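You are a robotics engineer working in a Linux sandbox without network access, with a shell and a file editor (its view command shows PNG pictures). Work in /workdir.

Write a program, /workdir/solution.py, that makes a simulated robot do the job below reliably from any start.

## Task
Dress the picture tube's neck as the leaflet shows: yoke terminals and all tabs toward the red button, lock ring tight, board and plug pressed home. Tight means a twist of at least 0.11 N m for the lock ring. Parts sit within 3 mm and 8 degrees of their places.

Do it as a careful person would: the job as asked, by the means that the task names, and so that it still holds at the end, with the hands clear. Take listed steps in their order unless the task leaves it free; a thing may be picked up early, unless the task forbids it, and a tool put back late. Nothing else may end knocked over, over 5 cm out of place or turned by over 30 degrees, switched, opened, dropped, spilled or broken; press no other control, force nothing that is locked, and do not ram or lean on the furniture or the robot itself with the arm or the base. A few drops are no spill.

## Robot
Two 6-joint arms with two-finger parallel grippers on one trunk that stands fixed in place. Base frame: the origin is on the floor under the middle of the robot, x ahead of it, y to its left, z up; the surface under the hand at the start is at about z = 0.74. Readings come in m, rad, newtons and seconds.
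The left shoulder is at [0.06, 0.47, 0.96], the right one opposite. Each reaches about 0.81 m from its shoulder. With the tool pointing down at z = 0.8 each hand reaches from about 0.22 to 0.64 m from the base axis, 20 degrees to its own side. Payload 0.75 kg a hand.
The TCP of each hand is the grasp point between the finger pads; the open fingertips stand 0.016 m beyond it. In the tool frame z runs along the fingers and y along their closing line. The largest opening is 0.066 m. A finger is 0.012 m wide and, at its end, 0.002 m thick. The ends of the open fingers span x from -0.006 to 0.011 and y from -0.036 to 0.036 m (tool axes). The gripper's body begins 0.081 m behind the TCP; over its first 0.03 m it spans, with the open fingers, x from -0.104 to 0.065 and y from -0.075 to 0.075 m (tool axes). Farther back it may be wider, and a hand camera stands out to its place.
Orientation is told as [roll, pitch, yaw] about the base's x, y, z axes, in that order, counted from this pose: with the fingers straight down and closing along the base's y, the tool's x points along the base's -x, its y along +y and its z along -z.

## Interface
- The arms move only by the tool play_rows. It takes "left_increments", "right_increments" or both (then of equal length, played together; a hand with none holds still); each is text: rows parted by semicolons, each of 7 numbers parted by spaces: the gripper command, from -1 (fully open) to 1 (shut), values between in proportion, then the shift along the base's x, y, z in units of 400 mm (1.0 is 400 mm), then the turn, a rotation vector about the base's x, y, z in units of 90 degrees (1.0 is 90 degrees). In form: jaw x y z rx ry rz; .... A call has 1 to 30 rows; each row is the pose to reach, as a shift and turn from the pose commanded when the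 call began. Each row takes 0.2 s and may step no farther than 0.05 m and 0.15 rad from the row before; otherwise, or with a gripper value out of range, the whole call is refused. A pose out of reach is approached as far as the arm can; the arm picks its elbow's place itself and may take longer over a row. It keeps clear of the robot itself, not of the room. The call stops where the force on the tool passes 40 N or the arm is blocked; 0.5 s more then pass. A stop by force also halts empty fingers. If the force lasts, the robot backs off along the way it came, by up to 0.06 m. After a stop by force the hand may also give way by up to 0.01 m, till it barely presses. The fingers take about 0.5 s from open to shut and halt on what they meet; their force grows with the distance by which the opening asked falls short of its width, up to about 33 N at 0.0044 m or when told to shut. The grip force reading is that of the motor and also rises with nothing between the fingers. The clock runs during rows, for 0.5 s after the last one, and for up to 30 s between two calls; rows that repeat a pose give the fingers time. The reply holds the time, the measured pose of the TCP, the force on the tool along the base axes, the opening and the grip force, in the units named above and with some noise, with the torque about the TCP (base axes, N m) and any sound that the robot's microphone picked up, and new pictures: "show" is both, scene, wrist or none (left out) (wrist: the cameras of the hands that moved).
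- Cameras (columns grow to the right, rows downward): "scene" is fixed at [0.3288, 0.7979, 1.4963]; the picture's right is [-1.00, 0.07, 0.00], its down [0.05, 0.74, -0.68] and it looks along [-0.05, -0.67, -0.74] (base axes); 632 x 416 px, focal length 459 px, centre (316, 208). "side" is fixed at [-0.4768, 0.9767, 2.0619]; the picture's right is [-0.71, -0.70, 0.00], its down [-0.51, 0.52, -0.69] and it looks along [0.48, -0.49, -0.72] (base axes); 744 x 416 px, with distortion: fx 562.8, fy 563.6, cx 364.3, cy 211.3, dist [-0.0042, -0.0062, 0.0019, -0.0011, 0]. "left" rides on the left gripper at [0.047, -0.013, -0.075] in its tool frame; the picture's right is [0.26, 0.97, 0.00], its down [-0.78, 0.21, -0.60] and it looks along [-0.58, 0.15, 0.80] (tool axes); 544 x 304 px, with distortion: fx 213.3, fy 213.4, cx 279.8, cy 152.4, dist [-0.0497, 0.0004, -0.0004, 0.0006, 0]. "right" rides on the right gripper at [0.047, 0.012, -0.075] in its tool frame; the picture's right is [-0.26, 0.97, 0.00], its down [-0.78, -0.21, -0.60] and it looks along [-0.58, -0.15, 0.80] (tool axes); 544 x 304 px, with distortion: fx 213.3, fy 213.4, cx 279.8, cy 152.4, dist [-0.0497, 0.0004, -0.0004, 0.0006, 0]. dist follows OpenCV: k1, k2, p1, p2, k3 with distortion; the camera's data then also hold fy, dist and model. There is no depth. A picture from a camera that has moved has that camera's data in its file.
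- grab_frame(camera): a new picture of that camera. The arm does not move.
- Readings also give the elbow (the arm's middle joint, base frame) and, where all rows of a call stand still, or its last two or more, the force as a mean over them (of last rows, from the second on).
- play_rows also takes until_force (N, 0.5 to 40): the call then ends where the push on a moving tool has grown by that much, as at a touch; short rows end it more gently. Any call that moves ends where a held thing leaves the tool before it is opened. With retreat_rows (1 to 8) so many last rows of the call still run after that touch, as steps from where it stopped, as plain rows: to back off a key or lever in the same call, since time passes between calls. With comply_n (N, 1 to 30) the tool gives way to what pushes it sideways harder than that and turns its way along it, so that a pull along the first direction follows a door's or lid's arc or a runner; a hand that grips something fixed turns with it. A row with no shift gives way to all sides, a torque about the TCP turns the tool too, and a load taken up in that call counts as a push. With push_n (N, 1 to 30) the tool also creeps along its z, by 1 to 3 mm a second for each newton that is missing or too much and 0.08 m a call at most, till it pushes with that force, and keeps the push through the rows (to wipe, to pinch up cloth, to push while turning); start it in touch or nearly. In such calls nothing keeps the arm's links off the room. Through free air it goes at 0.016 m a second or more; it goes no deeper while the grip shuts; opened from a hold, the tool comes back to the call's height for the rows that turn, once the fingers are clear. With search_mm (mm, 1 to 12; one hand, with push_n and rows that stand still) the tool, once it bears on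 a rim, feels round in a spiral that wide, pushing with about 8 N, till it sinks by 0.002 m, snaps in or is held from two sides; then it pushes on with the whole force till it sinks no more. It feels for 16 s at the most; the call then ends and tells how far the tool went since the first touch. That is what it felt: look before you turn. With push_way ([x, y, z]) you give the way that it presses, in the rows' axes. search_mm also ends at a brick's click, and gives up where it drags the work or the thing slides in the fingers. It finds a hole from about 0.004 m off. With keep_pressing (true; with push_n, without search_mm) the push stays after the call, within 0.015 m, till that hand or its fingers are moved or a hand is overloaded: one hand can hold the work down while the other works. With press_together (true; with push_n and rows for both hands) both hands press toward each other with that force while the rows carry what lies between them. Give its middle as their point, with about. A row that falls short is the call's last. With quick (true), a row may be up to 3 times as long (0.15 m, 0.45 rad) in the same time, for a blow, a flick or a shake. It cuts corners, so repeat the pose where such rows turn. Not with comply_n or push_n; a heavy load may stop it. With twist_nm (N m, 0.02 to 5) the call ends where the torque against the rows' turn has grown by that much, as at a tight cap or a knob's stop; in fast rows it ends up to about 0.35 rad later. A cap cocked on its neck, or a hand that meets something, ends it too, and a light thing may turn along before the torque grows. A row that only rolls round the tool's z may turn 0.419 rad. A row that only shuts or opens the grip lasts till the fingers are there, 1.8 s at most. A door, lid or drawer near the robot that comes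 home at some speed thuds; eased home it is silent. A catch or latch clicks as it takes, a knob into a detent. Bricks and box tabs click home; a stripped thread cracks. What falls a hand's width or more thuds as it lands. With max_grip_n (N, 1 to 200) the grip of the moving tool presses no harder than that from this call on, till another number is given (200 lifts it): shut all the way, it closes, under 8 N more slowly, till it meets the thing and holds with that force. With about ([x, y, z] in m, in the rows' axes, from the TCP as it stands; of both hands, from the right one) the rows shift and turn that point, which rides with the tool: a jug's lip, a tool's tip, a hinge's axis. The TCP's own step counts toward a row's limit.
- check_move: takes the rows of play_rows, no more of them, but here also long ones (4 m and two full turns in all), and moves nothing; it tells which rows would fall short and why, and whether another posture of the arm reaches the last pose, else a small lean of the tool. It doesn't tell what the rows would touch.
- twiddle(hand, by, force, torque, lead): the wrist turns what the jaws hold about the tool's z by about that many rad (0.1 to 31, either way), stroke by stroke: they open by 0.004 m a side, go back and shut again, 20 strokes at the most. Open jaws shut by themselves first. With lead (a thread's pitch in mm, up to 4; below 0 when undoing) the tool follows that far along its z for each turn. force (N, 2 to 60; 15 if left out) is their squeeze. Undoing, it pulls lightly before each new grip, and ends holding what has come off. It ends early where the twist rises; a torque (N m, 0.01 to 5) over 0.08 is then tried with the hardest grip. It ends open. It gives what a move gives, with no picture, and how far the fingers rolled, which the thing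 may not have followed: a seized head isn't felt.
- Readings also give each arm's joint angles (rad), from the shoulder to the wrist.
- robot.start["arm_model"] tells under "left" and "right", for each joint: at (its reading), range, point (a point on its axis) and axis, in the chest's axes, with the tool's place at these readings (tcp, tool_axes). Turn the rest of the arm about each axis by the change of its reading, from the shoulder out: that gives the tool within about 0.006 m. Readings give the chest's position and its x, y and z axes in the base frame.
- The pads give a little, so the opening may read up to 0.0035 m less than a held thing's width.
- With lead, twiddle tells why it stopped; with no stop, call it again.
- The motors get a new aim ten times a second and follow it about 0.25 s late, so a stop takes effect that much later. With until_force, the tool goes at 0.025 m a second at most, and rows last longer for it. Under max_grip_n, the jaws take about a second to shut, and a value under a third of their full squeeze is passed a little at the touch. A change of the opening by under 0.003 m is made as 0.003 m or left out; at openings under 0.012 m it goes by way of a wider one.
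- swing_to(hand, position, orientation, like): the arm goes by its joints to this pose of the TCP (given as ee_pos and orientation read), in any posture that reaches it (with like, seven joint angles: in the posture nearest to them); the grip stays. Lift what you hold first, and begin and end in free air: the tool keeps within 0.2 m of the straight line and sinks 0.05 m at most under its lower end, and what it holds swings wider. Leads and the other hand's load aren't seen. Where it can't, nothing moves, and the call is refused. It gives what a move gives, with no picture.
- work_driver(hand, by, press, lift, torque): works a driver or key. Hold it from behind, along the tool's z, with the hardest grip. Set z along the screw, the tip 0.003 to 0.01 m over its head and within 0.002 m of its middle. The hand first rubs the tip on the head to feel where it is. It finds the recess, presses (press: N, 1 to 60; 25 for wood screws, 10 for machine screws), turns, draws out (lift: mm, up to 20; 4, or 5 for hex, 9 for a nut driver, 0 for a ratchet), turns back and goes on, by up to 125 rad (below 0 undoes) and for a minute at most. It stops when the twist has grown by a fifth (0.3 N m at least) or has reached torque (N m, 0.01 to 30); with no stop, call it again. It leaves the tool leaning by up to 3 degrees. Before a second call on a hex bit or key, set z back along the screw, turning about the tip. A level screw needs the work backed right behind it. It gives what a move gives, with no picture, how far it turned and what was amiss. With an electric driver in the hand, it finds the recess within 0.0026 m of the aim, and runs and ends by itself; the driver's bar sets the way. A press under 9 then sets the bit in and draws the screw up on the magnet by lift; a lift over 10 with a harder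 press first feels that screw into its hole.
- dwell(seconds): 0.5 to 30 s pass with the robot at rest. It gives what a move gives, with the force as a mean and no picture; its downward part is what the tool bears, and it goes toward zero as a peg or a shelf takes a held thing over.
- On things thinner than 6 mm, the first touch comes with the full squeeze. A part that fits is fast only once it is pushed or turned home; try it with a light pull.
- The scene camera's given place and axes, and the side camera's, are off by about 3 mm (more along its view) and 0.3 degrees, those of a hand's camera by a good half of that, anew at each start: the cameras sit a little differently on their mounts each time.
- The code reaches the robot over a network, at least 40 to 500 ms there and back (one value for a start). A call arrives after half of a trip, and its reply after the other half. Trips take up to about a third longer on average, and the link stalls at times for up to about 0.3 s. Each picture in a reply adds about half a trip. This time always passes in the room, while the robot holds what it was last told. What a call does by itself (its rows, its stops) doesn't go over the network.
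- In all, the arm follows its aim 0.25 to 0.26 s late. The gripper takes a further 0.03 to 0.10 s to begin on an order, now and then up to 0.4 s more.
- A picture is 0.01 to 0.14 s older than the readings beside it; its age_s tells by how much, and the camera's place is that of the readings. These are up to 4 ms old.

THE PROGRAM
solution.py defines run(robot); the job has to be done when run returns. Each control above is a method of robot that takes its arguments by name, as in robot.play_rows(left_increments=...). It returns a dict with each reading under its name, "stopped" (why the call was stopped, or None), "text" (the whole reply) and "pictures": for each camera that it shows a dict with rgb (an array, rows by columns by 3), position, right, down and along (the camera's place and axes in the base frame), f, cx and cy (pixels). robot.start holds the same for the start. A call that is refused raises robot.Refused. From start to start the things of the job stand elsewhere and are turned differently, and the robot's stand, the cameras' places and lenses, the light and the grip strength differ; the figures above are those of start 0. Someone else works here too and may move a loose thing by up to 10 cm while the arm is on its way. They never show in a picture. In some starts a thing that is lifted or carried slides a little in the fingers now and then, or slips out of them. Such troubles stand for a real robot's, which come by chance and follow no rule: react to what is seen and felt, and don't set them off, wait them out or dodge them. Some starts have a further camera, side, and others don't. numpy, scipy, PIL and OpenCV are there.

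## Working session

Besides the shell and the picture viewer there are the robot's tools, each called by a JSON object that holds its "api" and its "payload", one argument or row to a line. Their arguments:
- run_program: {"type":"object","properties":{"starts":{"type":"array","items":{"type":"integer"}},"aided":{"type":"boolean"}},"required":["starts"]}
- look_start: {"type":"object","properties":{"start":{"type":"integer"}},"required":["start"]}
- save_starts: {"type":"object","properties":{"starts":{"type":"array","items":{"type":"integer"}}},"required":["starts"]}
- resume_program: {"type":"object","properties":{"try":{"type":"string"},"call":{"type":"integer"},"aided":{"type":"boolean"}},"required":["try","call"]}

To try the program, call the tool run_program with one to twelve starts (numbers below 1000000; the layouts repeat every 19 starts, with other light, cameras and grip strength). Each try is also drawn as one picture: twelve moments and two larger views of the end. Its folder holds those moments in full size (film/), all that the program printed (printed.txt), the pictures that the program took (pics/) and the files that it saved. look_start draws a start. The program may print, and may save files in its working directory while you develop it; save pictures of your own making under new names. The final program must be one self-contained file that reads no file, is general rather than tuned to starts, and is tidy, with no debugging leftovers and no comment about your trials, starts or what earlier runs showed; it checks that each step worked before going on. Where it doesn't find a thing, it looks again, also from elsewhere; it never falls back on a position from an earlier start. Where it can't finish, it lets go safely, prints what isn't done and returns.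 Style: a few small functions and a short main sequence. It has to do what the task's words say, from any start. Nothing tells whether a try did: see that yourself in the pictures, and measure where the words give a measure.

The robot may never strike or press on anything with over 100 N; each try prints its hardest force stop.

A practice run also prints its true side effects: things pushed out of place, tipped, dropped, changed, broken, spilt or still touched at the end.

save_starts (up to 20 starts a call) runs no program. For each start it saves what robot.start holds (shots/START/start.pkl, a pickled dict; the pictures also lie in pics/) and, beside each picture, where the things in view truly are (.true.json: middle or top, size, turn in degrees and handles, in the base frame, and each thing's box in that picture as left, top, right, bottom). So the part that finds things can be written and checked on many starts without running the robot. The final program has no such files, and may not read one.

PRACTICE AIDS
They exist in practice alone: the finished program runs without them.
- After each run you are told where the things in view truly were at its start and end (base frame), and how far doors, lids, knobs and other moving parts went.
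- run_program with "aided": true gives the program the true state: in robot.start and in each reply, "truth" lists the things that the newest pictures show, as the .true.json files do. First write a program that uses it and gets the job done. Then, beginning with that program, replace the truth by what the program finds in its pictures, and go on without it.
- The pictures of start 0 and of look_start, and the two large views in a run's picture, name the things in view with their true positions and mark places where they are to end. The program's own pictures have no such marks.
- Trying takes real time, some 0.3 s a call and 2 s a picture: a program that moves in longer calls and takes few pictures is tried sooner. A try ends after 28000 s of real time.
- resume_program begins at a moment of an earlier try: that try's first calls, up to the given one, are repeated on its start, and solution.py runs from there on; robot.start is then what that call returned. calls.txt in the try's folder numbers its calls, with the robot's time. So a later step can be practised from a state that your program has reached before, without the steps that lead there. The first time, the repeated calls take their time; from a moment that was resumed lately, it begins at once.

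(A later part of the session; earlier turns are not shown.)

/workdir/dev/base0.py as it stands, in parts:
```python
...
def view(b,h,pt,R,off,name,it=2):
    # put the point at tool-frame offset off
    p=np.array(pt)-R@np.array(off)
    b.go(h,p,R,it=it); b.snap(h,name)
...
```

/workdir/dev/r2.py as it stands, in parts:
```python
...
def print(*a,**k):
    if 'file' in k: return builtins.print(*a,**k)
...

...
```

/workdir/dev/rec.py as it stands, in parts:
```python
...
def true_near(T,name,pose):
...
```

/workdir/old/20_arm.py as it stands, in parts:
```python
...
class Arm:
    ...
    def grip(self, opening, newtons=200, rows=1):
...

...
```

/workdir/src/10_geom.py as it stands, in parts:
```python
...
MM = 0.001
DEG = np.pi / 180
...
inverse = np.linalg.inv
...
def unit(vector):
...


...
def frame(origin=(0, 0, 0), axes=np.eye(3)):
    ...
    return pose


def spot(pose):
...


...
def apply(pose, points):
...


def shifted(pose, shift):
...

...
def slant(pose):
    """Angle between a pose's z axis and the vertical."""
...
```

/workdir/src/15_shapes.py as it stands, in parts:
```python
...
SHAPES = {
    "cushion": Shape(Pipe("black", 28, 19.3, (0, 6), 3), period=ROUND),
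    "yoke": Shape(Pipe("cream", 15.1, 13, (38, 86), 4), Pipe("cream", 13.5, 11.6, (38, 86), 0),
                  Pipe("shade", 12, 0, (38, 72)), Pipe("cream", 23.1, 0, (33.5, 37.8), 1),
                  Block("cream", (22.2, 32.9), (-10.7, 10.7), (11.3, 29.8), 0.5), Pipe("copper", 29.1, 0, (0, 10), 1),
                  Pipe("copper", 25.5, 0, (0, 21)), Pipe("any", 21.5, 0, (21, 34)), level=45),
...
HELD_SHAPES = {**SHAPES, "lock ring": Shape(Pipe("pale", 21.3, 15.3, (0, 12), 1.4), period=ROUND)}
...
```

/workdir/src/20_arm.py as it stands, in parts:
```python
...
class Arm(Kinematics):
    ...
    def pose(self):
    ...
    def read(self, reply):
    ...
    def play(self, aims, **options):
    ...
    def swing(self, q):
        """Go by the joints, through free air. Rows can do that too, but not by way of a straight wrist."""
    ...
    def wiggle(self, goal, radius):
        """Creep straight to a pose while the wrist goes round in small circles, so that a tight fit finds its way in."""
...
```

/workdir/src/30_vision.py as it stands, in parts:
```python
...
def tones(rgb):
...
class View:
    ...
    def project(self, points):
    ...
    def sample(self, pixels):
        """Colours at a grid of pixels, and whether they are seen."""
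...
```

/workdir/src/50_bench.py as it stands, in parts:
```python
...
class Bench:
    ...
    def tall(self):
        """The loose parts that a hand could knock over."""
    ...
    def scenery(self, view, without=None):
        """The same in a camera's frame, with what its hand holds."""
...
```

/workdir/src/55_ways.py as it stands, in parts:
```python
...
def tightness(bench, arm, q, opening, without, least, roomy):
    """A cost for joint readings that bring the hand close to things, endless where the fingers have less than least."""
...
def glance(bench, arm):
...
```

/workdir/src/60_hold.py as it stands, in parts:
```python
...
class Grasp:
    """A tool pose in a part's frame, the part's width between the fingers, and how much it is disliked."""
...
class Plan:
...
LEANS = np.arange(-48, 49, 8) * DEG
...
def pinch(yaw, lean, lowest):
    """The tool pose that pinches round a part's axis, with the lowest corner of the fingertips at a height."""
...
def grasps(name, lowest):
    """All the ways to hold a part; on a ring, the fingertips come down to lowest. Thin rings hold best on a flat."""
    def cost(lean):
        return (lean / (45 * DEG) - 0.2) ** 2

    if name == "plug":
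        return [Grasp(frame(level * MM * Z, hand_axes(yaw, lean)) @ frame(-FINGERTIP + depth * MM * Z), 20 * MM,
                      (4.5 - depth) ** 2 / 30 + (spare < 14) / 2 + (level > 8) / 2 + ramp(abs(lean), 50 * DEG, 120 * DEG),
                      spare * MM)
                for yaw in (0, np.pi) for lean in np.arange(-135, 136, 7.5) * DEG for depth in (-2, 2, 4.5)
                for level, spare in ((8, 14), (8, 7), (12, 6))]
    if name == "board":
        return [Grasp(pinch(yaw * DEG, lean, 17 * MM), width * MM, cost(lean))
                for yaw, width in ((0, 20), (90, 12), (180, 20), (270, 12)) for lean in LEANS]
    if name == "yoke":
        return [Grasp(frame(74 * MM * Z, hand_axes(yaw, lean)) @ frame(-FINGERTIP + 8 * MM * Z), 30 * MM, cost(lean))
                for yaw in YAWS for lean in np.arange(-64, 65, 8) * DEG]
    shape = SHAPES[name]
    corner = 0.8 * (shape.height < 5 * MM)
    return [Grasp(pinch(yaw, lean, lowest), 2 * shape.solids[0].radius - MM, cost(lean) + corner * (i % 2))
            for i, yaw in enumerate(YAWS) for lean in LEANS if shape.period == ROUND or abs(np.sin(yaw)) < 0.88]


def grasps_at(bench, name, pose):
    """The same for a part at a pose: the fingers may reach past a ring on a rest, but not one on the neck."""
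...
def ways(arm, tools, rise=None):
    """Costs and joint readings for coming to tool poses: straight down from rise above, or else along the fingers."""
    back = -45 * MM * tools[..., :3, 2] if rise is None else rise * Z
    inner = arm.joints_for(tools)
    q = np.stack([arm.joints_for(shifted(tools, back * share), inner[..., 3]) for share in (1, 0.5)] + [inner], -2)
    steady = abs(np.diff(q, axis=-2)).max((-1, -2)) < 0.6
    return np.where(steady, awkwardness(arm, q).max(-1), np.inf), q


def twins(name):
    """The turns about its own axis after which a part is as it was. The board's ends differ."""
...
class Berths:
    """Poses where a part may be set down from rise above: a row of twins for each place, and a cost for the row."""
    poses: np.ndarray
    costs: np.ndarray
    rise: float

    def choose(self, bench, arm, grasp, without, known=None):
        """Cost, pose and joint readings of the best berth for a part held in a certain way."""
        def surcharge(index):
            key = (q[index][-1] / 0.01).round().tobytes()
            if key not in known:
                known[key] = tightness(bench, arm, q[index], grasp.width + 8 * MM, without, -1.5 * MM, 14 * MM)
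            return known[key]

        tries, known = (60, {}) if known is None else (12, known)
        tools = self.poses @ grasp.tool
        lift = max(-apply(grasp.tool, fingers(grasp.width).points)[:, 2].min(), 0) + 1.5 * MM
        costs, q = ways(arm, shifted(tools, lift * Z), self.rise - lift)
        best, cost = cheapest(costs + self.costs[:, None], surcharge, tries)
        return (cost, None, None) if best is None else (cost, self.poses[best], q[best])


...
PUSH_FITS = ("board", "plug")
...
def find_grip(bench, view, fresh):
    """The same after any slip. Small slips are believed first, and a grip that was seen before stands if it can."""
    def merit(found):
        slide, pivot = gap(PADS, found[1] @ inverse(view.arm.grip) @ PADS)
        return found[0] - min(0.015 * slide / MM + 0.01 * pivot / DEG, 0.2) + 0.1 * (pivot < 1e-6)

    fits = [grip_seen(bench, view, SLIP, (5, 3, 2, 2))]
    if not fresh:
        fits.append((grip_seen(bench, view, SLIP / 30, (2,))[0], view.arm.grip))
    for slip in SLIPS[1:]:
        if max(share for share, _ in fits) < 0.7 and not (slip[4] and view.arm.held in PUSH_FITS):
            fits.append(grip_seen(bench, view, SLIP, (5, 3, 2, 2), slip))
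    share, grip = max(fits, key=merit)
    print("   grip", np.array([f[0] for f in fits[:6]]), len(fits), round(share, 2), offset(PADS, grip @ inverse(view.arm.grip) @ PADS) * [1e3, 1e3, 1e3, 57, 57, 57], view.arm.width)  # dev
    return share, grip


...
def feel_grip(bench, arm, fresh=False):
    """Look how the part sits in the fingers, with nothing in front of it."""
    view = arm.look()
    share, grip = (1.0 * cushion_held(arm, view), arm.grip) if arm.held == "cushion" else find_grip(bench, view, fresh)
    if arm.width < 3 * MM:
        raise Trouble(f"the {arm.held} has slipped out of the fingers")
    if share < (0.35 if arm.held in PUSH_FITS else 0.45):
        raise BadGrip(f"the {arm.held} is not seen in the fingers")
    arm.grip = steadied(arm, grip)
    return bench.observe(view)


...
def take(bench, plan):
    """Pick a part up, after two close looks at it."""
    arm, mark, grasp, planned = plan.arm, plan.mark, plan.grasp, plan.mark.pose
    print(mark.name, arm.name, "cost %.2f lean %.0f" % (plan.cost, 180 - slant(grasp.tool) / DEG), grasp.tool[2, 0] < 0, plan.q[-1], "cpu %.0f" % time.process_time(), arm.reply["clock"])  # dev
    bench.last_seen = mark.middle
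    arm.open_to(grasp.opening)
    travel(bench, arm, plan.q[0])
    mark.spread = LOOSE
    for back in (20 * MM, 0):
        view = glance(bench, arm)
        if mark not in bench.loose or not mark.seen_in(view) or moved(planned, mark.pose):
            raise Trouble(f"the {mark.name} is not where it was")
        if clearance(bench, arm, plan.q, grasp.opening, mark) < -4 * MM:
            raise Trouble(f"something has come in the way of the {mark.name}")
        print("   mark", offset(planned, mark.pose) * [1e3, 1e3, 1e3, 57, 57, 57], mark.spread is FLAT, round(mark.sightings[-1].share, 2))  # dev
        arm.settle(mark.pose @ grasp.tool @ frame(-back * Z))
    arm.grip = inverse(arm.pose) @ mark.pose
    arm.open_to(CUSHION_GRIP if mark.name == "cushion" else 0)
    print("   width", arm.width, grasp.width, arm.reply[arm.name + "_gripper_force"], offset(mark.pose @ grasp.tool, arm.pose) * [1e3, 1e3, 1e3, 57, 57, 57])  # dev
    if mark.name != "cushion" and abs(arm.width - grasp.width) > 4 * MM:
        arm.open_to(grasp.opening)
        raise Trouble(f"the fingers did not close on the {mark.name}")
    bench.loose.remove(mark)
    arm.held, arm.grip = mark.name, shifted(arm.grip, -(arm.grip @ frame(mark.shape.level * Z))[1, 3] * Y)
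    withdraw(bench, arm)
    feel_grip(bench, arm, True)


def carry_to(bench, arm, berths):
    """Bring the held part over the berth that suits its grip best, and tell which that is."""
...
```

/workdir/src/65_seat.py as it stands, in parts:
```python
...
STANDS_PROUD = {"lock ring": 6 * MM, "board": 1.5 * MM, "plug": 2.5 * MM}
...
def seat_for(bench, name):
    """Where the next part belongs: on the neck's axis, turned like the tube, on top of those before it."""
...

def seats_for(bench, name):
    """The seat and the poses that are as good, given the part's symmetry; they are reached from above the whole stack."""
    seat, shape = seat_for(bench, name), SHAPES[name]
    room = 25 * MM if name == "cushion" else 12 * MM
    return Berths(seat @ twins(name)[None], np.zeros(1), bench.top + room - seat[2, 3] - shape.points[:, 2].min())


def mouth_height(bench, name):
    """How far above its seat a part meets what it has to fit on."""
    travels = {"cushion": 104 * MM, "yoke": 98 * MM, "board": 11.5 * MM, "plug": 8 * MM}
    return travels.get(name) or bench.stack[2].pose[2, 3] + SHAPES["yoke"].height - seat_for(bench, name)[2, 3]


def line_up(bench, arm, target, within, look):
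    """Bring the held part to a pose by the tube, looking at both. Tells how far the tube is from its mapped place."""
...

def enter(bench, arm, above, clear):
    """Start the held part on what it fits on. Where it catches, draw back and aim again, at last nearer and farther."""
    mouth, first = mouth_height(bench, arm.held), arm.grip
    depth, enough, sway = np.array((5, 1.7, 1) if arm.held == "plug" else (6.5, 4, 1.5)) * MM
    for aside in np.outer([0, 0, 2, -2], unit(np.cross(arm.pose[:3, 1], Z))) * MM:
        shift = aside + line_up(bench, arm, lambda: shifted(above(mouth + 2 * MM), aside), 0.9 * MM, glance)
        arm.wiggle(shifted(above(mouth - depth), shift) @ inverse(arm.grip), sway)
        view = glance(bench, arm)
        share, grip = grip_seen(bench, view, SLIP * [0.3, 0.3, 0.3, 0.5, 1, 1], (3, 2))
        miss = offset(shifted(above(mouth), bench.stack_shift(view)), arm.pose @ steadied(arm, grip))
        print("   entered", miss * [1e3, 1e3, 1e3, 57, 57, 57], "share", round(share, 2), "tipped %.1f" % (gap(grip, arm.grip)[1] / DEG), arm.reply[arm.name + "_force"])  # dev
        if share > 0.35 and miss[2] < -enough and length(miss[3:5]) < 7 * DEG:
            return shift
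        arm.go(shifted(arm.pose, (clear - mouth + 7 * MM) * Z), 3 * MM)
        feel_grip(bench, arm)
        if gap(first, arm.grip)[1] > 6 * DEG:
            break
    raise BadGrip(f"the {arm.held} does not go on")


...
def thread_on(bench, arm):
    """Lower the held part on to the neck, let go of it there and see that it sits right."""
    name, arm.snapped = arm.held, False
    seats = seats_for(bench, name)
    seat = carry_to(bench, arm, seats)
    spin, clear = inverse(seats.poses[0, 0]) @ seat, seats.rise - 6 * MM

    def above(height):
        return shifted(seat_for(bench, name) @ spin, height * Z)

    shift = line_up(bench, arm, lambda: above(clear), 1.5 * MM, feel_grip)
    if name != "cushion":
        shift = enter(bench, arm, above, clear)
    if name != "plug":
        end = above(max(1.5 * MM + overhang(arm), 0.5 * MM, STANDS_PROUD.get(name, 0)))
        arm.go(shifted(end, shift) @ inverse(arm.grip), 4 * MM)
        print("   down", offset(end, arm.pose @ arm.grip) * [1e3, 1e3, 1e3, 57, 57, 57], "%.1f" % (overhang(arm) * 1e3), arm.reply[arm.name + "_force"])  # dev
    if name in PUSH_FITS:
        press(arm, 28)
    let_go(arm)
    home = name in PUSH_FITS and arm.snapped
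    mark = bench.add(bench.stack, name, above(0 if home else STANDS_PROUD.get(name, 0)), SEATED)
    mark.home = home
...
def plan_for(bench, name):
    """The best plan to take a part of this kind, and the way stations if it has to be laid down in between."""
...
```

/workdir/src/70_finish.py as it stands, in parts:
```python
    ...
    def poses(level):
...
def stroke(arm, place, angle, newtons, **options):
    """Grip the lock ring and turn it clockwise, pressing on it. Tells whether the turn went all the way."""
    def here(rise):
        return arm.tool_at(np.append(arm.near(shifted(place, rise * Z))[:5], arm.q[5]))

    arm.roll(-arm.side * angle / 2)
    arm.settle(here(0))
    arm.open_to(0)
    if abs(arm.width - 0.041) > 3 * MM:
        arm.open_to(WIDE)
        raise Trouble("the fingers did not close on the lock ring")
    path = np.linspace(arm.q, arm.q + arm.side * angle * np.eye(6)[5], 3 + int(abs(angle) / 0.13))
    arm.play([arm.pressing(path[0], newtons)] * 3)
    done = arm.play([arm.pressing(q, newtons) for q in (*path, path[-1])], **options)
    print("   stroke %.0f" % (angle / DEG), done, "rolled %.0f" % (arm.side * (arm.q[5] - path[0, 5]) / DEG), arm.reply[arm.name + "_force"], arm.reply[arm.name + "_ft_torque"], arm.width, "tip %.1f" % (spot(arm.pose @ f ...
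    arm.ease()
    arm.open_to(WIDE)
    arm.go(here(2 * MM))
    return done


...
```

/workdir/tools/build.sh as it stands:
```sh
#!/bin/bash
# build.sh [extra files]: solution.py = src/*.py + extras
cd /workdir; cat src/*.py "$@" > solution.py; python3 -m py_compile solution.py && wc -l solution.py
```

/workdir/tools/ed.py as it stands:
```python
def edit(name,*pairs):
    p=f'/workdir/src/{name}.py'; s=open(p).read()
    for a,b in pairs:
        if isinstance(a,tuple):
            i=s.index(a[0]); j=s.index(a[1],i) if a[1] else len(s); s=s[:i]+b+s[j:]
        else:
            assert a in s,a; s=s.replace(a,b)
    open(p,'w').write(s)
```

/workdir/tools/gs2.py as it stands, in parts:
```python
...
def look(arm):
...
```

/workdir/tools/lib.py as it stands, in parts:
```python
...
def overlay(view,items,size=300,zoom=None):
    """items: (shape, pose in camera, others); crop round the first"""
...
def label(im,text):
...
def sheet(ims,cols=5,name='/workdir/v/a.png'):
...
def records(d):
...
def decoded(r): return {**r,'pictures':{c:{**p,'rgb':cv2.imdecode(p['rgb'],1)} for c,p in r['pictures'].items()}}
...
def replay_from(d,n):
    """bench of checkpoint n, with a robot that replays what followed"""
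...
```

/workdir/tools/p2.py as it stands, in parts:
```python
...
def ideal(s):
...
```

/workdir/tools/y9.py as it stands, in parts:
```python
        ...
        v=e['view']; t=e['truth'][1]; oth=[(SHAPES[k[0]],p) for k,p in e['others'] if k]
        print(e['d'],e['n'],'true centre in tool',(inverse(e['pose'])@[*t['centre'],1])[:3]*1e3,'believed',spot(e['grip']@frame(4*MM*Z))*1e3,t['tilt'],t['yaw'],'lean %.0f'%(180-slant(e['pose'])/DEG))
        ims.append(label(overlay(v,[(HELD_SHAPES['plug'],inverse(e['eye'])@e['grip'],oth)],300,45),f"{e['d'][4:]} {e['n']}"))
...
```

```bash
cd /workdir; grep -E "TRIAL|own|builtin|wiggled|seen|back|lean|text" runs/049_start100/printed.txt | cut -c1-170 | head -48; cd tools; cat pic.py; python3 pic.py 049_start110 2 1 146 155 2>&1 | tail -3
```

```text
board right cost 0.06 lean 8 True [ 0.71  0.72  1.44 -0.15  1.08  2.14] cpu 91 176.6
   down [0.61 0.43 0.17 0.04 0.04 0.13] -17.3 [-3.8, -6.0, -5.2]
  [114] text: heard: snap
plug right cost 0.35 lean 60 False [ 0.55  0.53  2.06 -0.46  1.    2.67] cpu 99 258.1
lean 59.72620661945069
TRIAL own 0 0 153 (array([ 0.,  0., 27.]), -90.0, 1)
      wiggled (array([ 0.,  1., 23.]), -90.0, 1)
      own 1 (array([ 0.,  1., 23.]), -90.0, 1) [-0.3, 1.0, 8.7] False
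      own 2 (array([ 0.,  1., 23.]), -90.0, 1) [-2.3, -6.4, 7.3] False
      own 3 (array([ 0.,  1., 23.]), -90.0, 1) [-2.3, -2.8, 8.3] False
      seen [-0.37 -1.96 -1.    0.34  0.89  0.35] 0.85 tipped 0.6 (array([ 0.,  1., 23.]), -90.0, 1)
      back (array([-1.,  2., 33.]), -90.0, 2)
TRIAL builtin 0 0 166 (array([-1.,  0., 26.]), -90.0, 1)
  [167] text: the right tool went since the first touch: [-0.0005, -0.0029, -0.0015]
      builtin (array([ 0., -1., 24.]), -89.0, 2) [-0.7, -5.2, -0.6] False stopped in row 3 (right hand): it sank and bears again, or is held from two sides; the commanded
      seen [ 0.04  1.28 -1.33 -1.92  2.01  1.28] 0.92 tipped 0.2 (array([ 0., -1., 24.]), -89.0, 2)
      back (array([-1., -3., 32.]), -89.0, 2)
TRIAL own 1.5 0 173 (array([-2.,  0., 27.]), -90.0, 1)
      wiggled (array([ 0.,  0., 25.]), -90.0, 2)
      own 1 (array([ 0.,  0., 23.]), -90.0, 3) [-1.9, -6.8, 6.1] False
      own 2 (array([ 0.,  0., 23.]), -90.0, 3) [-1.2, -1.4, 6.6] False
      own 3 (array([ 0.,  0., 23.]), -90.0, 3) [-0.7, 1.7, 8.6] False
      seen [ 0.28  0.05 -1.86  0.15  0.65  0.08] 0.86 tipped 0.5 (array([ 0.,  0., 23.]), -90.0, 3)
      back (array([-1.,  1., 39.]), -90.0, 2)
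TRIAL builtin 1.5 0 185 (array([-2.,  0., 28.]), -90.0, 2)
  [186] text: the right tool went since the first touch: [-0.0001, -0.0008, -0.0049]
      builtin (array([-1.,  0., 20.]), -90.0, 4) [-0.7, 3.9, 2.1] False stopped in row 3 (right hand): it sank and bears again, or is held from two sides; the commanded p
      seen [ 0.39  0.52 -5.18 -1.5   1.47  0.03] 0.85 tipped 0.1 (array([-1.,  0., 20.]), -90.0, 4)
      back (array([ 0.,  0., 32.]), -90.0, 4)
TRIAL own 0 1.5 194 (array([ 0., -2., 27.]), -90.0, 3)
      wiggled (array([ 0., -1., 24.]), -90.0, 3)
      own 1 (array([ 0.,  0., 23.]), -90.0, 4) [-2.7, -5.4, 8.2] False
      own 2 (array([ 0.,  0., 22.]), -90.0, 4) [-2.9, -5.3, 6.5] False
      own 3 (array([ 0.,  1., 22.]), -89.0, 4) [0.1, -0.6, 6.3] False
      seen [ 0.37  0.08 -2.5   0.51  0.92  0.64] 0.42 tipped 0.3 (array([-1.,  1., 23.]), -89.0, 4)
      back (array([-1.,  0., 35.]), -89.0, 4)
TRIAL builtin 0 1.5 209 (array([ 0., -2., 27.]), -90.0, 3)
  [210] text: the right tool went since the first touch: [-0.0002, -0.0004, -0.004]
      builtin (array([-1.,  0., 21.]), -90.0, 4) [-1.1, 0.4, 1.7] False stopped in row 3 (right hand): it sank and bears again, or is held from two sides; the commanded p
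      seen [ 0.27  0.15 -4.7  -1.47  1.5  -0.31] 0.54 tipped 0.2 (array([-1.,  0., 21.]), -90.0, 4)
      back (array([-1.,  1., 32.]), -90.0, 4)
TRIAL own -1.5 0 218 (array([ 1.,  0., 27.]), -91.0, 2)
      wiggled (array([ 4.,  0., 24.]), -90.0, 3)
      own 1 (array([ 3.,  0., 24.]), -90.0, 3) [0.2, 1.2, 9.6] False
      own 2 (array([ 3.,  0., 24.]), -90.0, 4) [-1.5, -0.6, 8.3] False
      own 3 (array([ 4.,  1., 24.]), -90.0, 4) [-1.6, -5.3, 9.0] False
      seen [-3.57  0.98 -1.04  0.14  1.08  0.19] 0.76 tipped 0.3 (array([ 4.,  0., 24.]), -90.0, 4)
      back (array([ 3., -1., 39.]), -90.0, 3)
"""pic.py run cols scale [l,t,r,b] call...: the pictures of these calls (or a-b), turned by 180 degrees"""
from lib import *
a=sys.argv[1:]; d=a[0]; cols=int(a[1]); s=float(a[2]); a=a[3:]; crop=None
if ',' in a[0]: crop=list(map(int,a[0].split(','))); a=a[1:]
want=[i for x in a for i in (range(int(x.split('-')[0]),int(x.split('-')[1])+1) if '-' in x else [int(x)])]
first=int(open(f'/workdir/runs/{d}/first.txt').read()) if os.path.exists(f'/workdir/runs/{d}/first.txt') else 0
ims=[]
for i,(n,k,r) in enumerate(records(d),first):
    if i in want and not isinstance(r,str):
        for c,p in decoded(r)['pictures'].items():
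            im=p['rgb'] if c in('scene','side') else p['rgb'][::-1,::-1]
            im=cv2.resize(im,(544,304))
            if crop: im=im[crop[1]:crop[3],crop[0]:crop[2]]
            im=(255*(im/255)**.75).astype(np.uint8)
            ims.append(label(cv2.resize(im,None,fx=s,fy=s,interpolation=cv2.INTER_CUBIC),f'{i} {c}'))
sheet(ims,cols)
```

```bash
cd /workdir/tools; cat j.py; python3 j.py 049_start105 166 171; python3 j.py 049_start100 234 239;python3 j.py 049_start100 209 213; python3 - <<'EOF'
from lib import *
R=records('049_start105'); print(R[167][2]['text'])
print([ (i,n) for i,(n,k,r) in enumerate(records('049_start110')) if i>138])
EOF
```

```text
"""j.py run first last: joints and clock of each call"""
from lib import *
d,a,b=sys.argv[1],int(sys.argv[2]),int(sys.argv[3])
first=int(open(f'/workdir/runs/{d}/first.txt').read()) if os.path.exists(f'/workdir/runs/{d}/first.txt') else 0
for i,(n,k,r) in enumerate(records(d),first):
    if a<=i<=b:
        if isinstance(r,str): print(i,n,'REFUSED',r,np.round(k.get('like',0),2)); continue
        if n=='grab_frame': print(i,'grab',k); continue
        arm='left' if 'left' in str(k.get('hand',''))+' '.join(k) else 'right'
        print(i,n[:5],arm[0],r['clock'],r[arm+'_ee_pos'],np.array(r[arm+'_joint angles'])[JOINTS],np.round(k['like'],2)[JOINTS] if 'like' in k else k[arm+'_increments'].count(';')+1,r[arm+'_force'],r[arm+'_gripper_width'],(r.get('stopped') or '')[:60],r.get('heard') or '')
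166 grab {'camera': 'right'}
167 play_ r 398.7 [0.3609, -0.0005, 0.9688] [ 1.33  0.58  1.47 -1.35  1.19  2.06] 3 [7.4, 0.3, 6.3] 0.0187  
168 grab {'camera': 'right'}
169 play_ r 401.6 [0.3594, -0.0015, 0.9689] [ 1.34  0.58  1.49 -1.38  1.19  2.13] 8 [7.3, 1.5, 3.4] 0.0187  
170 swing r 402.6 [0.3603, -0.0017, 0.9686] [ 1.33  0.58  1.49 -1.38  1.19  2.12] [ 1.34  0.55  1.48 -1.38  1.2   2.12] [1.9, 1.3, -3.5] 0.0187  
171 grab {'camera': 'right'}
234 grab {'camera': 'right'}
235 play_ r 553.8 [0.3684, -0.0062, 0.9649] [ 1.29  0.54  1.48 -1.24  1.11 -1.24] 3 [7.0, 12.1, 8.1] 0.0189  
236 grab {'camera': 'right'}
237 play_ r 557.3 [0.365, -0.0076, 0.966] [ 1.29  0.51  1.55 -1.3   1.06 -1.18] 8 [6.8, 8.5, 4.9] 0.0189  
238 swing r 558.2 [0.365, -0.0062, 0.9681] [ 1.3   0.51  1.54 -1.3   1.07 -1.18] [ 1.29  0.5   1.53 -1.3   1.07 -1.18] [0.9, -0.4, 0.6] 0.0189  
239 grab {'camera': 'right'}
209 grab {'camera': 'right'}
210 play_ r 487.2 [0.3681, -0.005, 0.9653] [ 1.3   0.57  1.42 -1.2   1.17 -1.27] 3 [-1.1, 0.4, 1.7] 0.0189 stopped in row 3 (right hand): it sank and bears again, or i 
211 grab {'camera': 'right'}
212 play_ r 490.5 [0.3683, -0.0045, 0.9768] [ 1.3   0.56  1.4  -1.19  1.18 -1.3 ] 8 [0.9, 1.3, -0.5] 0.0189  
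213 swing r 491.4 [0.3681, -0.0045, 0.9765] [ 1.3   0.56  1.4  -1.18  1.18 -1.3 ] [ 1.3   0.53  1.39 -1.19  1.18 -1.3 ] [0.0, -0.6, -2.1] 0.0189  
clock: 398.7
left_ee_pos: [0.2938, 0.4949, 1.1084]
left_orientation: [0.001, 0.002, 0.11]
left_force: [-0.6, -0.8, -0.5]
left_mean force: [-0.05, -0.06, 0.0]
left_ft_torque: [0.01, 0.01, -0.02]
left_gripper_width: 0.066
left_gripper_force: 0.2
left_joint angles: [-0.105, -0.394, 0.0, 1.805, -0.002, 1.735, 0.005]
left_elbow: [0.0001, 0.4641, 1.2601]
right_ee_pos: [0.3609, -0.0005, 0.9688]
right_orientation: [0.271, -1.192, -0.274]
right_force: [7.4, 0.3, 6.3]
right_mean force: [-0.43, -1.31, 7.73]
right_ft_torque: [0.1, -0.36, 0.24]
right_gripper_width: 0.0187
right_gripper_force: 33.0
right_joint angles: [1.33, 0.579, 0.0, 1.471, -1.346, 1.187, 2.065]
right_elbow: [0.1108, -0.2619, 1.179]
right joints allow a turn about the tool's z of: [0.873, -5.061]
the right tool went since the first touch: [-0.001, -0.0016, -0.0035]
chest position: [0.0, 0.0003, 0.9599]
chest axes: [[1.0, 0.0, -0.0001], [0.0, 1.0, -0.0002], [0.0001, 0.0002, 1.0]]
[(139, 'play_rows'), (140, 'play_rows'), (141, 'play_rows'), (142, 'play_rows'), (143, 'play_rows'), (144, 'play_rows'), (145, 'play_rows'), (146, 'grab_frame'), (147, 'swing_to'), (148, 'play_rows'), (149, 'play_rows'), (150, 'play_rows'), (151, 'play_rows'), (152, 'play_rows'), (153, 'swing_to'), (154, 'play_rows'), (155, 'grab_frame')]
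```

```bash
cd /workdir/tools; cat > y10.py <<'EOF'
from lib import *
import lib
d,cp,calls=sys.argv[1],int(sys.argv[2]),list(map(int,sys.argv[3:]))
b=replay_from(d,cp); R=records(d); arm=[a for a in b.arms if a.held][0]; ims=[]
for n in calls:
    arm.read(decoded(R[n][2])); b.robot.n=n-1; v=arm.look(); oth=b.scenery(v)[:-1]
    T=R[n][2]['truth']; T=T['things'] if isinstance(T,dict) else T; p,t=true_near(T,arm.held,arm.pose@arm.grip)
    print(n,'true centre in tool',(inverse(arm.pose)@[*t['centre'],1])[:3]*1e3,'believed',spot(arm.grip@frame(4*MM*Z))*1e3,t['tilt'],slant(arm.pose@arm.grip)/DEG)
    ims.append(label(overlay(v,[(HELD_SHAPES[arm.held],inverse(arm.eye)@arm.grip,oth)],400,50),str(n)))
    s,g=find_grip(b,v,False); ims.append(overlay(v,[(HELD_SHAPES[arm.held],inverse(arm.eye)@g,oth)],400,50))
sheet(ims,4)
EOF
python3 y10.py 049_start110 146 146 155
```

```text
Traceback (most recent call last):
  File "/workdir/tools/y10.py", line 6, in <module>
    arm.read(decoded(R[n][2])); b.robot.n=n-1; v=arm.look(); oth=b.scenery(v)[:-1]
    ~~~~~~~~^^^^^^^^^^^^^^^^^^
  File "/workdir/src/20_arm.py", line 112, in read
    self.q = np.array(reply[self.name + "_joint angles"])[JOINTS]
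                      ~~~~~^^^^^^^^^^^^^^^^^^^^^^^^^^^^^
KeyError: 'right_joint angles'
```

View /workdir/v/a.png

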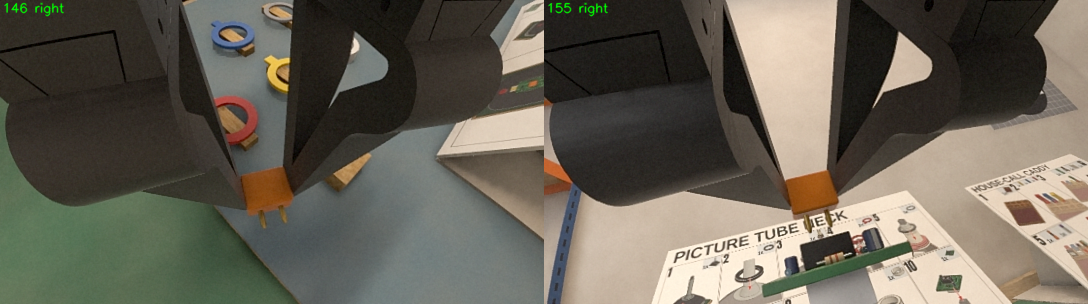

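```bash
cd /workdir/tools; sed -i 's/arm.read(decoded(R\[n\]\[2\]))/arm.read(decoded(R[n-1][2]))/' y10.py; cat >> y10.py <<'EOF'
px=v.project(apply(inverse(arm.eye)@arm.grip,np.array([[6,0,z] for z in range(-2,19,2)])*MM)); rgb,_=v.sample(px[None]); a,b_,l=tones(rgb[0]); print(np.column_stack([rgb[0],np.arctan2(b_,a)/DEG,np.hypot(a,b_),l]))
px=v.project(apply(inverse(arm.eye)@arm.grip,np.array([[-6,0,z] for z in range(-2,19,2)])*MM)); rgb,_=v.sample(px[None]); a,b_,l=tones(rgb[0]); print(np.column_stack([rgb[0],np.arctan2(b_,a)/DEG,np.hypot(a,b_),l]))
EOF
python3 y10.py 049_start110 146 146 155
```

```text
146 true centre in tool [ 3.68  4.11 13.35] believed [ 6.93 -0.13 13.93] 90 89.80024360947893
   grip [0.63 0.63 0.09 0.18 0.68 0.65] 6 0.63 [-0. -0.  0.  0.  0. -0.] 0.0187
155 true centre in tool [10.38 -2.3  10.57] believed [ 6.93 -0.13 13.93] 1 0.20608458961253556
   grip [0.43 0.31 0.45 0.   0.41 0.4 ] 6 0.31 [-0. -0.  0.  0.  0. -0.] 0.0187
[[172.41 143.84 120.87  40.39   0.07   5.01]
 [106.57  70.91  49.18  39.09   0.34   4.36]
 [118.37  52.87   9.88  62.18   1.35   3.89]
 [127.36  53.82   7.81  63.14   1.51   3.87]
 [128.44  55.61   7.97  64.17   1.52   3.89]
 [132.07  56.23   8.9   62.67   1.47   3.92]
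 [133.53  57.38   8.42  63.81   1.52   3.92]
 [135.25  58.83  10.41  62.29   1.42   3.97]
 [137.6   58.86  11.48  60.47   1.37   4.  ]
 [138.86  60.78  11.75  61.5    1.37   4.02]
 [170.86 108.16  71.55  40.01   0.41   4.75]]
[[ 87.56  41.79  12.73  55.95   0.99   3.78]
 [125.47  54.49   9.1   62.62   1.43   3.9 ]
 [127.7   55.1    8.33  63.51   1.49   3.89]
 [133.15  56.87   9.18  62.6    1.47   3.93]
 [136.77  60.14  10.29  63.11   1.44   3.98]
 [139.69  61.67  11.32  62.51   1.4    4.02]
 [139.99  61.67  10.58  63.24   1.44   4.  ]
 [138.62  59.8   12.25  60.13   1.34   4.02]
 [192.46 157.   131.9   31.57   0.09   5.1 ]
 [186.73 162.51 138.95  65.03   0.03   5.12]
 [188.99 162.91 140.25  45.6    0.03   5.13]]
```

View /workdir/v/a.png

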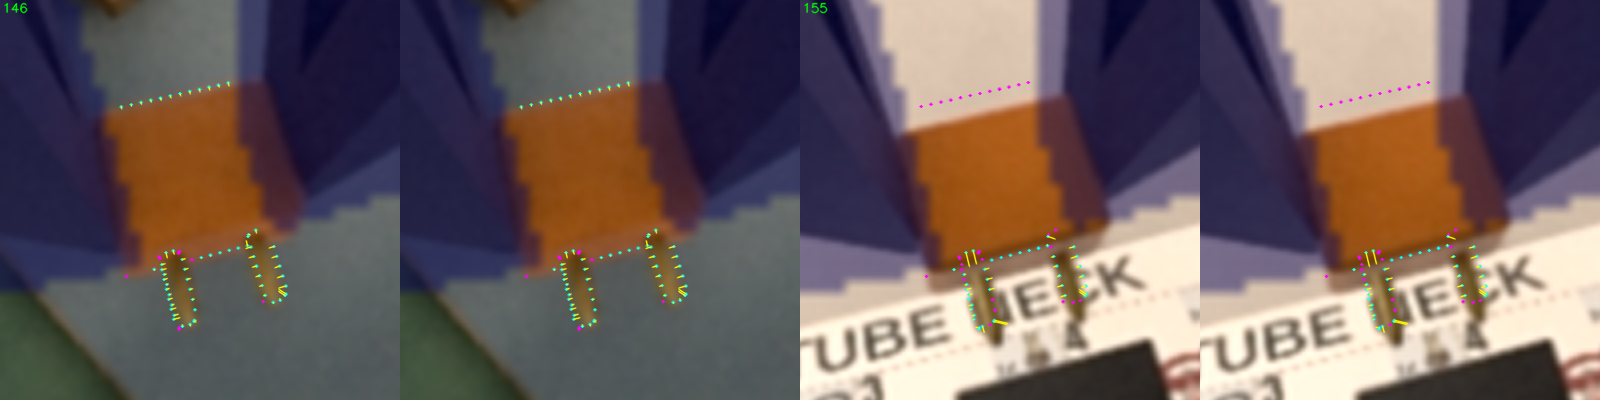

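```bash
cd /workdir/tools; sed -i 's/s,g=find_grip(b,v,False); ims/s,g=grip_seen(b,v,SLIP,(5,3,2,2)); print(s,offset(PADS,g@inverse(arm.grip)@PADS)*[1e3,1e3,1e3,57,57,57]); ims/' y10.py; python3 y10.py 049_start110 146 146 155 | head -4
```

```text
146 true centre in tool [ 3.68  4.11 13.35] believed [ 6.93 -0.13 13.93] 90 89.80024360947893
0.6338028169014085 [-0.23 -0.29  0.98 -0.11 -0.12 -0.1 ]
155 true centre in tool [10.38 -2.3  10.57] believed [ 6.93 -0.13 13.93] 1 0.20608458961253556
0.43010752688172044 [ 1.67  0.04  1.6  -0.   -0.08  0.22]
```

View /workdir/v/a.png

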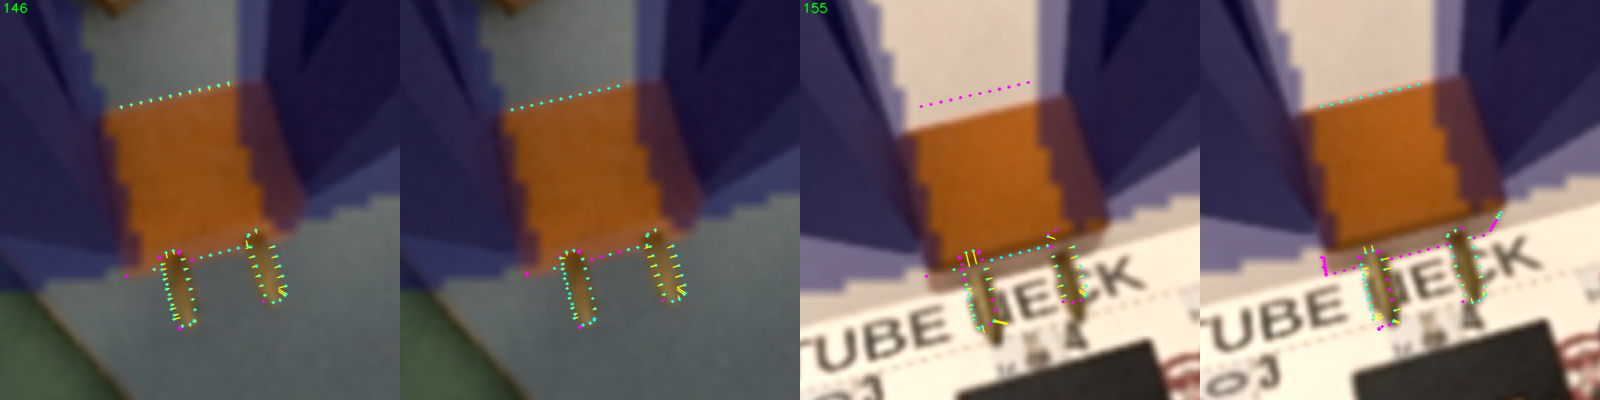

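```bash
cd /workdir; cat > /tmp/e4.py <<'EOF'
exec(open('/workdir/tools/ed.py').read())
edit('60_hold',
 ('''    if not fresh:
''','''    if not fresh and view.arm.held not in PUSH_FITS:
'''),
 ('(0.35 if arm.held in PUSH_FITS','(0.27 if arm.held in PUSH_FITS'),
 ('''    corner = 0.8 * (shape.height < 5 * MM)
    return [Grasp(pinch(yaw, lean, lowest), 2 * shape.solids[0].radius - MM, cost(lean) + corner * (i % 2))
''','''    corner, tips_only = 0.8 * (shape.height < 5 * MM), 5.0 * (name == "cushion" and lowest > -2 * MM)
    return [Grasp(pinch(yaw, lean, lowest), 2 * shape.solids[0].radius - MM,
                  cost(lean) + corner * (i % 2) + tips_only * lean ** 2)
'''),
 ('''else rise * Z
''','''else np.multiply.outer(rise, Z)
'''),
 ('''    rise: float
''','''    rise: np.ndarray
'''))
edit('65_seat',
 (('def seats_for','def mouth_height'),'''def seats_for(bench, name):
    """The seat and the poses that are as good, given the part's symmetry; they are reached from above the whole stack.
    Where the neck is in the hand's way, the cushion may be let go a little higher, to slide down the rest."""
    seat, shape = seat_for(bench, name), SHAPES[name]
    room, slides = (25 * MM, np.array([[0], [15], [30], [45]]) * MM) if name == "cushion" else (12 * MM, np.zeros((1, 1)))
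    return Berths(seat @ frame(np.multiply.outer(slides, Z)) @ twins(name), slides[:, 0] / (28 * MM),
                  bench.top + room - seat[2, 3] - shape.points[:, 2].min() - slides)


'''),
 (('def enter(','        view = glance(bench, arm)\n        share'),'''def feel_in(arm):
    """Let the plug's pins feel for their holes. That moves the arm's aim, so it is set anew where the arm stands."""
    arm.play([arm.aim] * 3, push_n=10, search_mm=3, push_way=[0, 0, -1])
    arm.swing(arm.q)


def enter(bench, arm, above, clear):
    """Start the held part on what it fits on. Where it catches, draw back and aim again, at last nearer and farther."""
    mouth, first = mouth_height(bench, arm.held), arm.grip
    enough = 3.2 * MM if arm.held == "plug" else 4 * MM
    for aside in np.outer([0, 0, 2, -2], unit(np.cross(arm.pose[:3, 1], Z))) * MM:
        shift = aside + line_up(bench, arm, lambda: shifted(above(mouth + 2 * MM), aside), 0.9 * MM, glance)
        if arm.held == "plug":
            feel_in(arm)
        else:
            arm.wiggle(shifted(above(mouth - 6.5 * MM), shift) @ inverse(arm.grip), 1.5 * MM)
'''),
 ('''        if share > 0.35 and miss[2] < -enough and''','''        if arm.held == "plug" and arm.snapped or share > 0.27 and miss[2] < -enough and'''),
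 ('''    seat = carry_to(bench, arm, seats)
    spin, clear = inverse(seats.poses[0, 0]) @ seat, seats.rise - 6 * MM
''','''    berth = inverse(seats.poses[0, 0]) @ carry_to(bench, arm, seats)
    spin, clear = frame(0 * Z, berth[:3, :3]), seats.rise.max() - 6 * MM
'''),
 ('0.5 * MM, STANDS_PROUD.get(name, 0)))','0.5 * MM, STANDS_PROUD.get(name, 0), berth[2, 3]))'))
EOF
python3 /tmp/e4.py; cd tools; cat > p3.py <<'EOF'
"""cushion plans for every layout"""
from p2 import *
import lib; lib.print=lambda *a:None
for s in map(int,sys.argv[1:]):
    b=ideal(s); t=time.time(); plan,st=plan_for(b,'cushion'); txt=f'start {s}: {plan.cost:.1f}'
    if plan.arm:
        txt+=f' {plan.arm.name} lean {180-slant(plan.grasp.tool)/DEG:.0f}'+' FERRY'*bool(st)
        se=seats_for(b,'cushion'); c,p,q=se.choose(b,plan.arm,plan.grasp,plan.mark)
        if p is not None: txt+=' slide %.0f'%((p[2,3]-se.poses[0,0,2,3])*1e3)
    print(txt,'%.0fs'%(time.time()-t),flush=True)
EOF
(python3 p3.py 0 2 4 6 8 10 12 14 16 18 > /tmp/a.txt & python3 p3.py 1 3 5 7 9 11 13 15 17; wait; cat /tmp/a.txt)
```

```text
start 1: 0.9 left lean 40 slide 0 3s
start 3: 1.3 left lean 40 slide 0 2s
start 5: 2.1 left lean 40 slide 0 11s
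start 7: 0.5 left lean 40 slide 0 2s
start 9: 3.4 left lean 0 FERRY slide 45 10s
start 11: 1.5 left lean 40 slide 0 2s
start 13: 0.5 left lean 40 slide 0 1s
start 15: 0.5 left lean 40 slide 0 1s
start 17: 1.2 left lean 40 slide 0 3s
start 0: 0.8 left lean 40 slide 0 3s
start 2: 0.5 left lean 40 slide 0 2s
start 4: 0.7 left lean 40 slide 0 2s
start 6: 0.5 left lean 40 slide 0 2s
start 8: 3.3 left lean 8 FERRY slide 45 12s
start 10: 4.3 left lean 32 slide 15 10s
start 12: 0.8 left lean 40 slide 0 3s
start 14: 1.2 left lean 40 slide 0 3s
start 16: 0.5 left lean 40 slide 0 1s
start 18: 2.3 left lean 40 slide 0 10s
```

```bash
cd /workdir/tools; cat > p4.py <<'EOF'
from p2 import *
import lib; lib.print=lambda *a:None
for s in map(int,sys.argv[1:]):
    b=ideal(s); m=[m for m in b.loose if m.name=='cushion'][0]; se=seats_for(b,'cushion'); print('start',s,'yoke',spot(b.tall[0].pose-m.pose)*1e3)
    G=grasps_at(b,'cushion',m.pose)
    for arm in b.arms:
      for L in LEANS:
        gs=[g for g in G if abs(np.arcsin(-g.tool[2,0])-L)<.01 or 0]
        if not gs: continue
        c,q=ways(arm,m.pose@np.array([g.tool for g in gs]))
        pk=[c[i]+(tightness(b,arm,q[i],g.opening,m,-MM/2,25*MM) if c[i]<9 else 0) for i,g in enumerate(gs)]
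        on,p,_=se.choose(b,arm,gs[0],m)
        if on<9: print('  ',arm.name,'lean %.0f'%(L/DEG),'pick %.1f'%min(pk),'onward %.1f'%on,'slide %.0f'%((p[2,3]-se.poses[0,0,2,3])*1e3))
EOF
python3 p4.py 8 9 10
```

```text
start 8 yoke [100.77  31.77  -8.  ]
   left lean -48 pick inf onward 0.7 slide 0
   left lean -40 pick inf onward 1.5 slide 30
   left lean -32 pick 1.6 onward 1.6 slide 45
   left lean -24 pick 1.8 onward 1.6 slide 45
   left lean -16 pick 0.9 onward 1.6 slide 45
   left lean -8 pick 0.4 onward 1.6 slide 45
   left lean 0 pick 0.0 onward 2.1 slide 45
   left lean 8 pick 0.0 onward 1.6 slide 45
   left lean 16 pick 0.1 onward 1.6 slide 45
   left lean 24 pick 0.5 onward 1.3 slide 30
   left lean 32 pick 1.1 onward 0.9 slide 15
   left lean 40 pick 1.5 onward 0.0 slide 0
   left lean 48 pick 1.4 onward 0.0 slide 0
   right lean -48 pick inf onward 0.6 slide 15
   right lean -40 pick inf onward 1.5 slide 30
   right lean -32 pick inf onward 1.6 slide 45
   right lean -24 pick inf onward 1.6 slide 45
   right lean -16 pick inf onward 1.6 slide 45
   right lean -8 pick inf onward 1.6 slide 45
   right lean 0 pick inf onward 2.1 slide 45
   right lean 8 pick inf onward 1.6 slide 45
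   right lean 16 pick inf onward 1.6 slide 45
   right lean 24 pick 1.7 onward 1.3 slide 30
   right lean 32 pick 1.1 onward 0.9 slide 15
   right lean 40 pick 1.9 onward 0.0 slide 0
   right lean 48 pick inf onward 0.0 slide 0
start 9 yoke [81.53  6.39 -8.  ]
   left lean -48 pick inf onward 0.7 slide 0
   left lean -40 pick inf onward 1.5 slide 30
   left lean -32 pick 1.4 onward 1.6 slide 45
   left lean -24 pick 1.9 onward 1.6 slide 45
   left lean -16 pick 1.4 onward 1.6 slide 45
   left lean -8 pick 0.9 onward 1.6 slide 45
   left lean 0 pick 0.0 onward 2.1 slide 45
   left lean 8 pick 0.1 onward 1.6 slide 45
   left lean 16 pick 1.2 onward 1.6 slide 45
   left lean 24 pick 1.1 onward 1.3 slide 30
   left lean 32 pick 1.1 onward 0.9 slide 15
   left lean 40 pick 1.1 onward 0.0 slide 0
   left lean 48 pick 1.4 onward 0.0 slide 0
   right lean -48 pick inf onward 0.6 slide 15
   right lean -40 pick inf onward 1.5 slide 30
   right lean -32 pick inf onward 1.6 slide 45
   right lean -24 pick inf onward 1.6 slide 45
   right lean -16 pick inf onward 1.6 slide 45
   right lean -8 pick inf onward 1.6 slide 45
   right lean 0 pick inf onward 2.1 slide 45
   right lean 8 pick inf onward 1.6 slide 45
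   right lean 16 pick inf onward 1.6 slide 45
   right lean 24 pick 1.7 onward 1.3 slide 30
   right lean 32 pick 1.1 onward 0.9 slide 15
   right lean 40 pick 1.9 onward 0.0 slide 0
   right lean 48 pick inf onward 0.0 slide 0
start 10 yoke [87.7  61.98 -8.  ]
   left lean -48 pick inf onward 0.6 slide 15
   left lean -40 pick inf onward 1.5 slide 30
   left lean -32 pick inf onward 1.6 slide 45
   left lean -24 pick 1.5 onward 1.6 slide 45
   left lean -16 pick 0.7 onward 1.6 slide 45
   left lean -8 pick 0.2 onward 1.6 slide 45
   left lean 0 pick 0.0 onward 2.1 slide 45
   left lean 8 pick 0.0 onward 1.6 slide 45
   left lean 16 pick 0.0 onward 1.6 slide 45
   left lean 24 pick 0.6 onward 1.3 slide 30
   left lean 32 pick 1.1 onward 0.9 slide 15
   left lean 40 pick 1.9 onward 0.0 slide 0
   left lean 48 pick inf onward 0.0 slide 0
   right lean -48 pick inf onward 0.6 slide 15
   right lean -40 pick inf onward 1.5 slide 30
   right lean -32 pick inf onward 1.6 slide 45
   right lean -24 pick inf onward 1.6 slide 45
   right lean -16 pick inf onward 1.6 slide 45
   right lean -8 pick inf onward 1.6 slide 45
   right lean 0 pick inf onward 2.2 slide 45
   right lean 8 pick inf onward 1.6 slide 45
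   right lean 16 pick inf onward 1.6 slide 45
   right lean 24 pick 1.7 onward 1.3 slide 30
   right lean 32 pick 1.1 onward 0.9 slide 15
   right lean 40 pick 1.9 onward 0.0 slide 0
   right lean 48 pick inf onward 0.0 slide 0
```

```bash
cd /workdir; cat > /tmp/e4.py <<'EOF'
exec(open('/workdir/tools/ed.py').read())
edit('60_hold',
 ('''    rise: np.ndarray
''','''    rise: np.ndarray
    tries: int = 12
'''),
 ('(60, {}) if known is None else (12, known)','(5 * self.tries, {}) if known is None else (self.tries, known)'))
edit('65_seat',
 ('''shape.points[:, 2].min() - slides)''','''shape.points[:, 2].min() - slides, 24 * len(slides) - 12)'''))
EOF
python3 /tmp/e4.py; cd tools; (python3 p3.py 0 8 10 18 11 > /tmp/a.txt & python3 p3.py 3 5 9 17 14; wait; cat /tmp/a.txt)
```

```text
start 3: 1.2 left lean 32 slide 15 7s
start 5: 1.6 left lean 8 slide 45 6s
start 9: 1.7 left lean 8 slide 45 4s
start 17: 1.2 left lean 40 slide 0 9s
start 14: 1.2 left lean 40 slide 0 8s
start 0: 0.8 left lean 40 slide 0 9s
start 8: 1.6 left lean 8 slide 45 4s
start 10: 1.6 left lean 8 slide 45 4s
start 18: 1.5 left lean 24 slide 30 5s
start 11: 1.5 left lean 24 slide 30 7s
```

```bash
cd /workdir; sed -i 's/VERBOSE and truth_of(arm/truth_of(arm/' src/70_finish.py; tools/build.sh dev/rec.py dev/r2.py; echo "048_start107 463" > dev/resume.txt
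```

```text
2166 solution.py
```

{"api": "resume_program", "payload": {
  "try": "048_start107",
  "call": 463,
  "aided": true
}}

```text
start 107: the program ran to its end; ended at 2213 s after 785 calls; force stops 0; side effects: none; picture: runs/050_start107/film.png
truly, at the start (base frame, m): rubber cushion middle [0.285, 0.06, 0.759], turned -90.0 degrees; deflection yoke middle [0.424, 0.104, 0.791], turned -83.0 degrees; magnet ring middle [0.365, -0.41, 0.758], turned -90.0 degrees; magnet ring middle [0.29, 0.14, 0.758], turned 90.0 degrees; spacer ring middle [0.37, 0.215, 0.757], turned -90.0 degrees; magnet ring middle [0.28, -0.335, 0.758], turned -90.0 degrees; magnet ring middle [0.28, 0.215, 0.758], turned -90.0 degrees; spacer ring middle [0.285, -0.26, 0.757], turned -90.0 degrees; magnet ring middle [0.29, -0.41, 0.758], turned 90.0 degrees; magnet ring middle [0.365, -0.335, 0.758], turned -90.0 degrees; lock ring middle [0.346, -0.238, 0.754], turned 103.0 degrees; neck board middle [0.432, -0.3, 0.76], turned 95.0 degrees; spark gap plug middle [0.25, -0.363, 0.754], turned -85.0 degrees; picture tube middle [0.375, -0.1, 0.841], turned -90.0 degrees; tube job board middle [0.44, -0.1, 0.752], turned -90.0 degrees; tube leaflet middle [0.601, -0.1, 0.881], turned -90.0 degrees
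truly, at the end (base frame, m): rubber cushion middle [0.376, -0.1, 0.821], turned -124.0 degrees; deflection yoke middle [0.372, -0.1, 0.867], turned -90.0 degrees; magnet ring middle [0.369, -0.1, 0.864], turned -94.0 degrees; magnet ring middle [0.369, -0.1, 0.868], turned -94.0 degrees; spacer ring middle [0.375, -0.101, 0.882], turned 174.0 degrees; magnet ring middle [0.369, -0.1, 0.875], turned -97.0 degrees; magnet ring middle [0.37, -0.1, 0.879], turned -94.0 degrees; spacer ring middle [0.375, -0.101, 0.871], turned 85.0 degrees; magnet ring middle [0.369, -0.099, 0.886], turned -97.0 degrees; magnet ring middle [0.37, -0.099, 0.89], turned -97.0 degrees; lock ring middle [0.375, -0.1, 0.898], turned -102.0 degrees; neck board middle [0.375, -0.1, 0.935], turned -90.0 degrees; spark gap plug middle [0.375, -0.1, 0.952], turned 90.0 degrees; pocket torch middle [0.285, -0.785, 0.787], turned -86.0 degrees; valve carton middle [0.215, -0.785, 0.778], turned -86.0 degrees
Setback: the tabs do not come to the red button.
Setback: the right arm cannot swing on from here.
The neck is dressed.
end cpu 123 clock 1306 calls 1248 wall 1173
```

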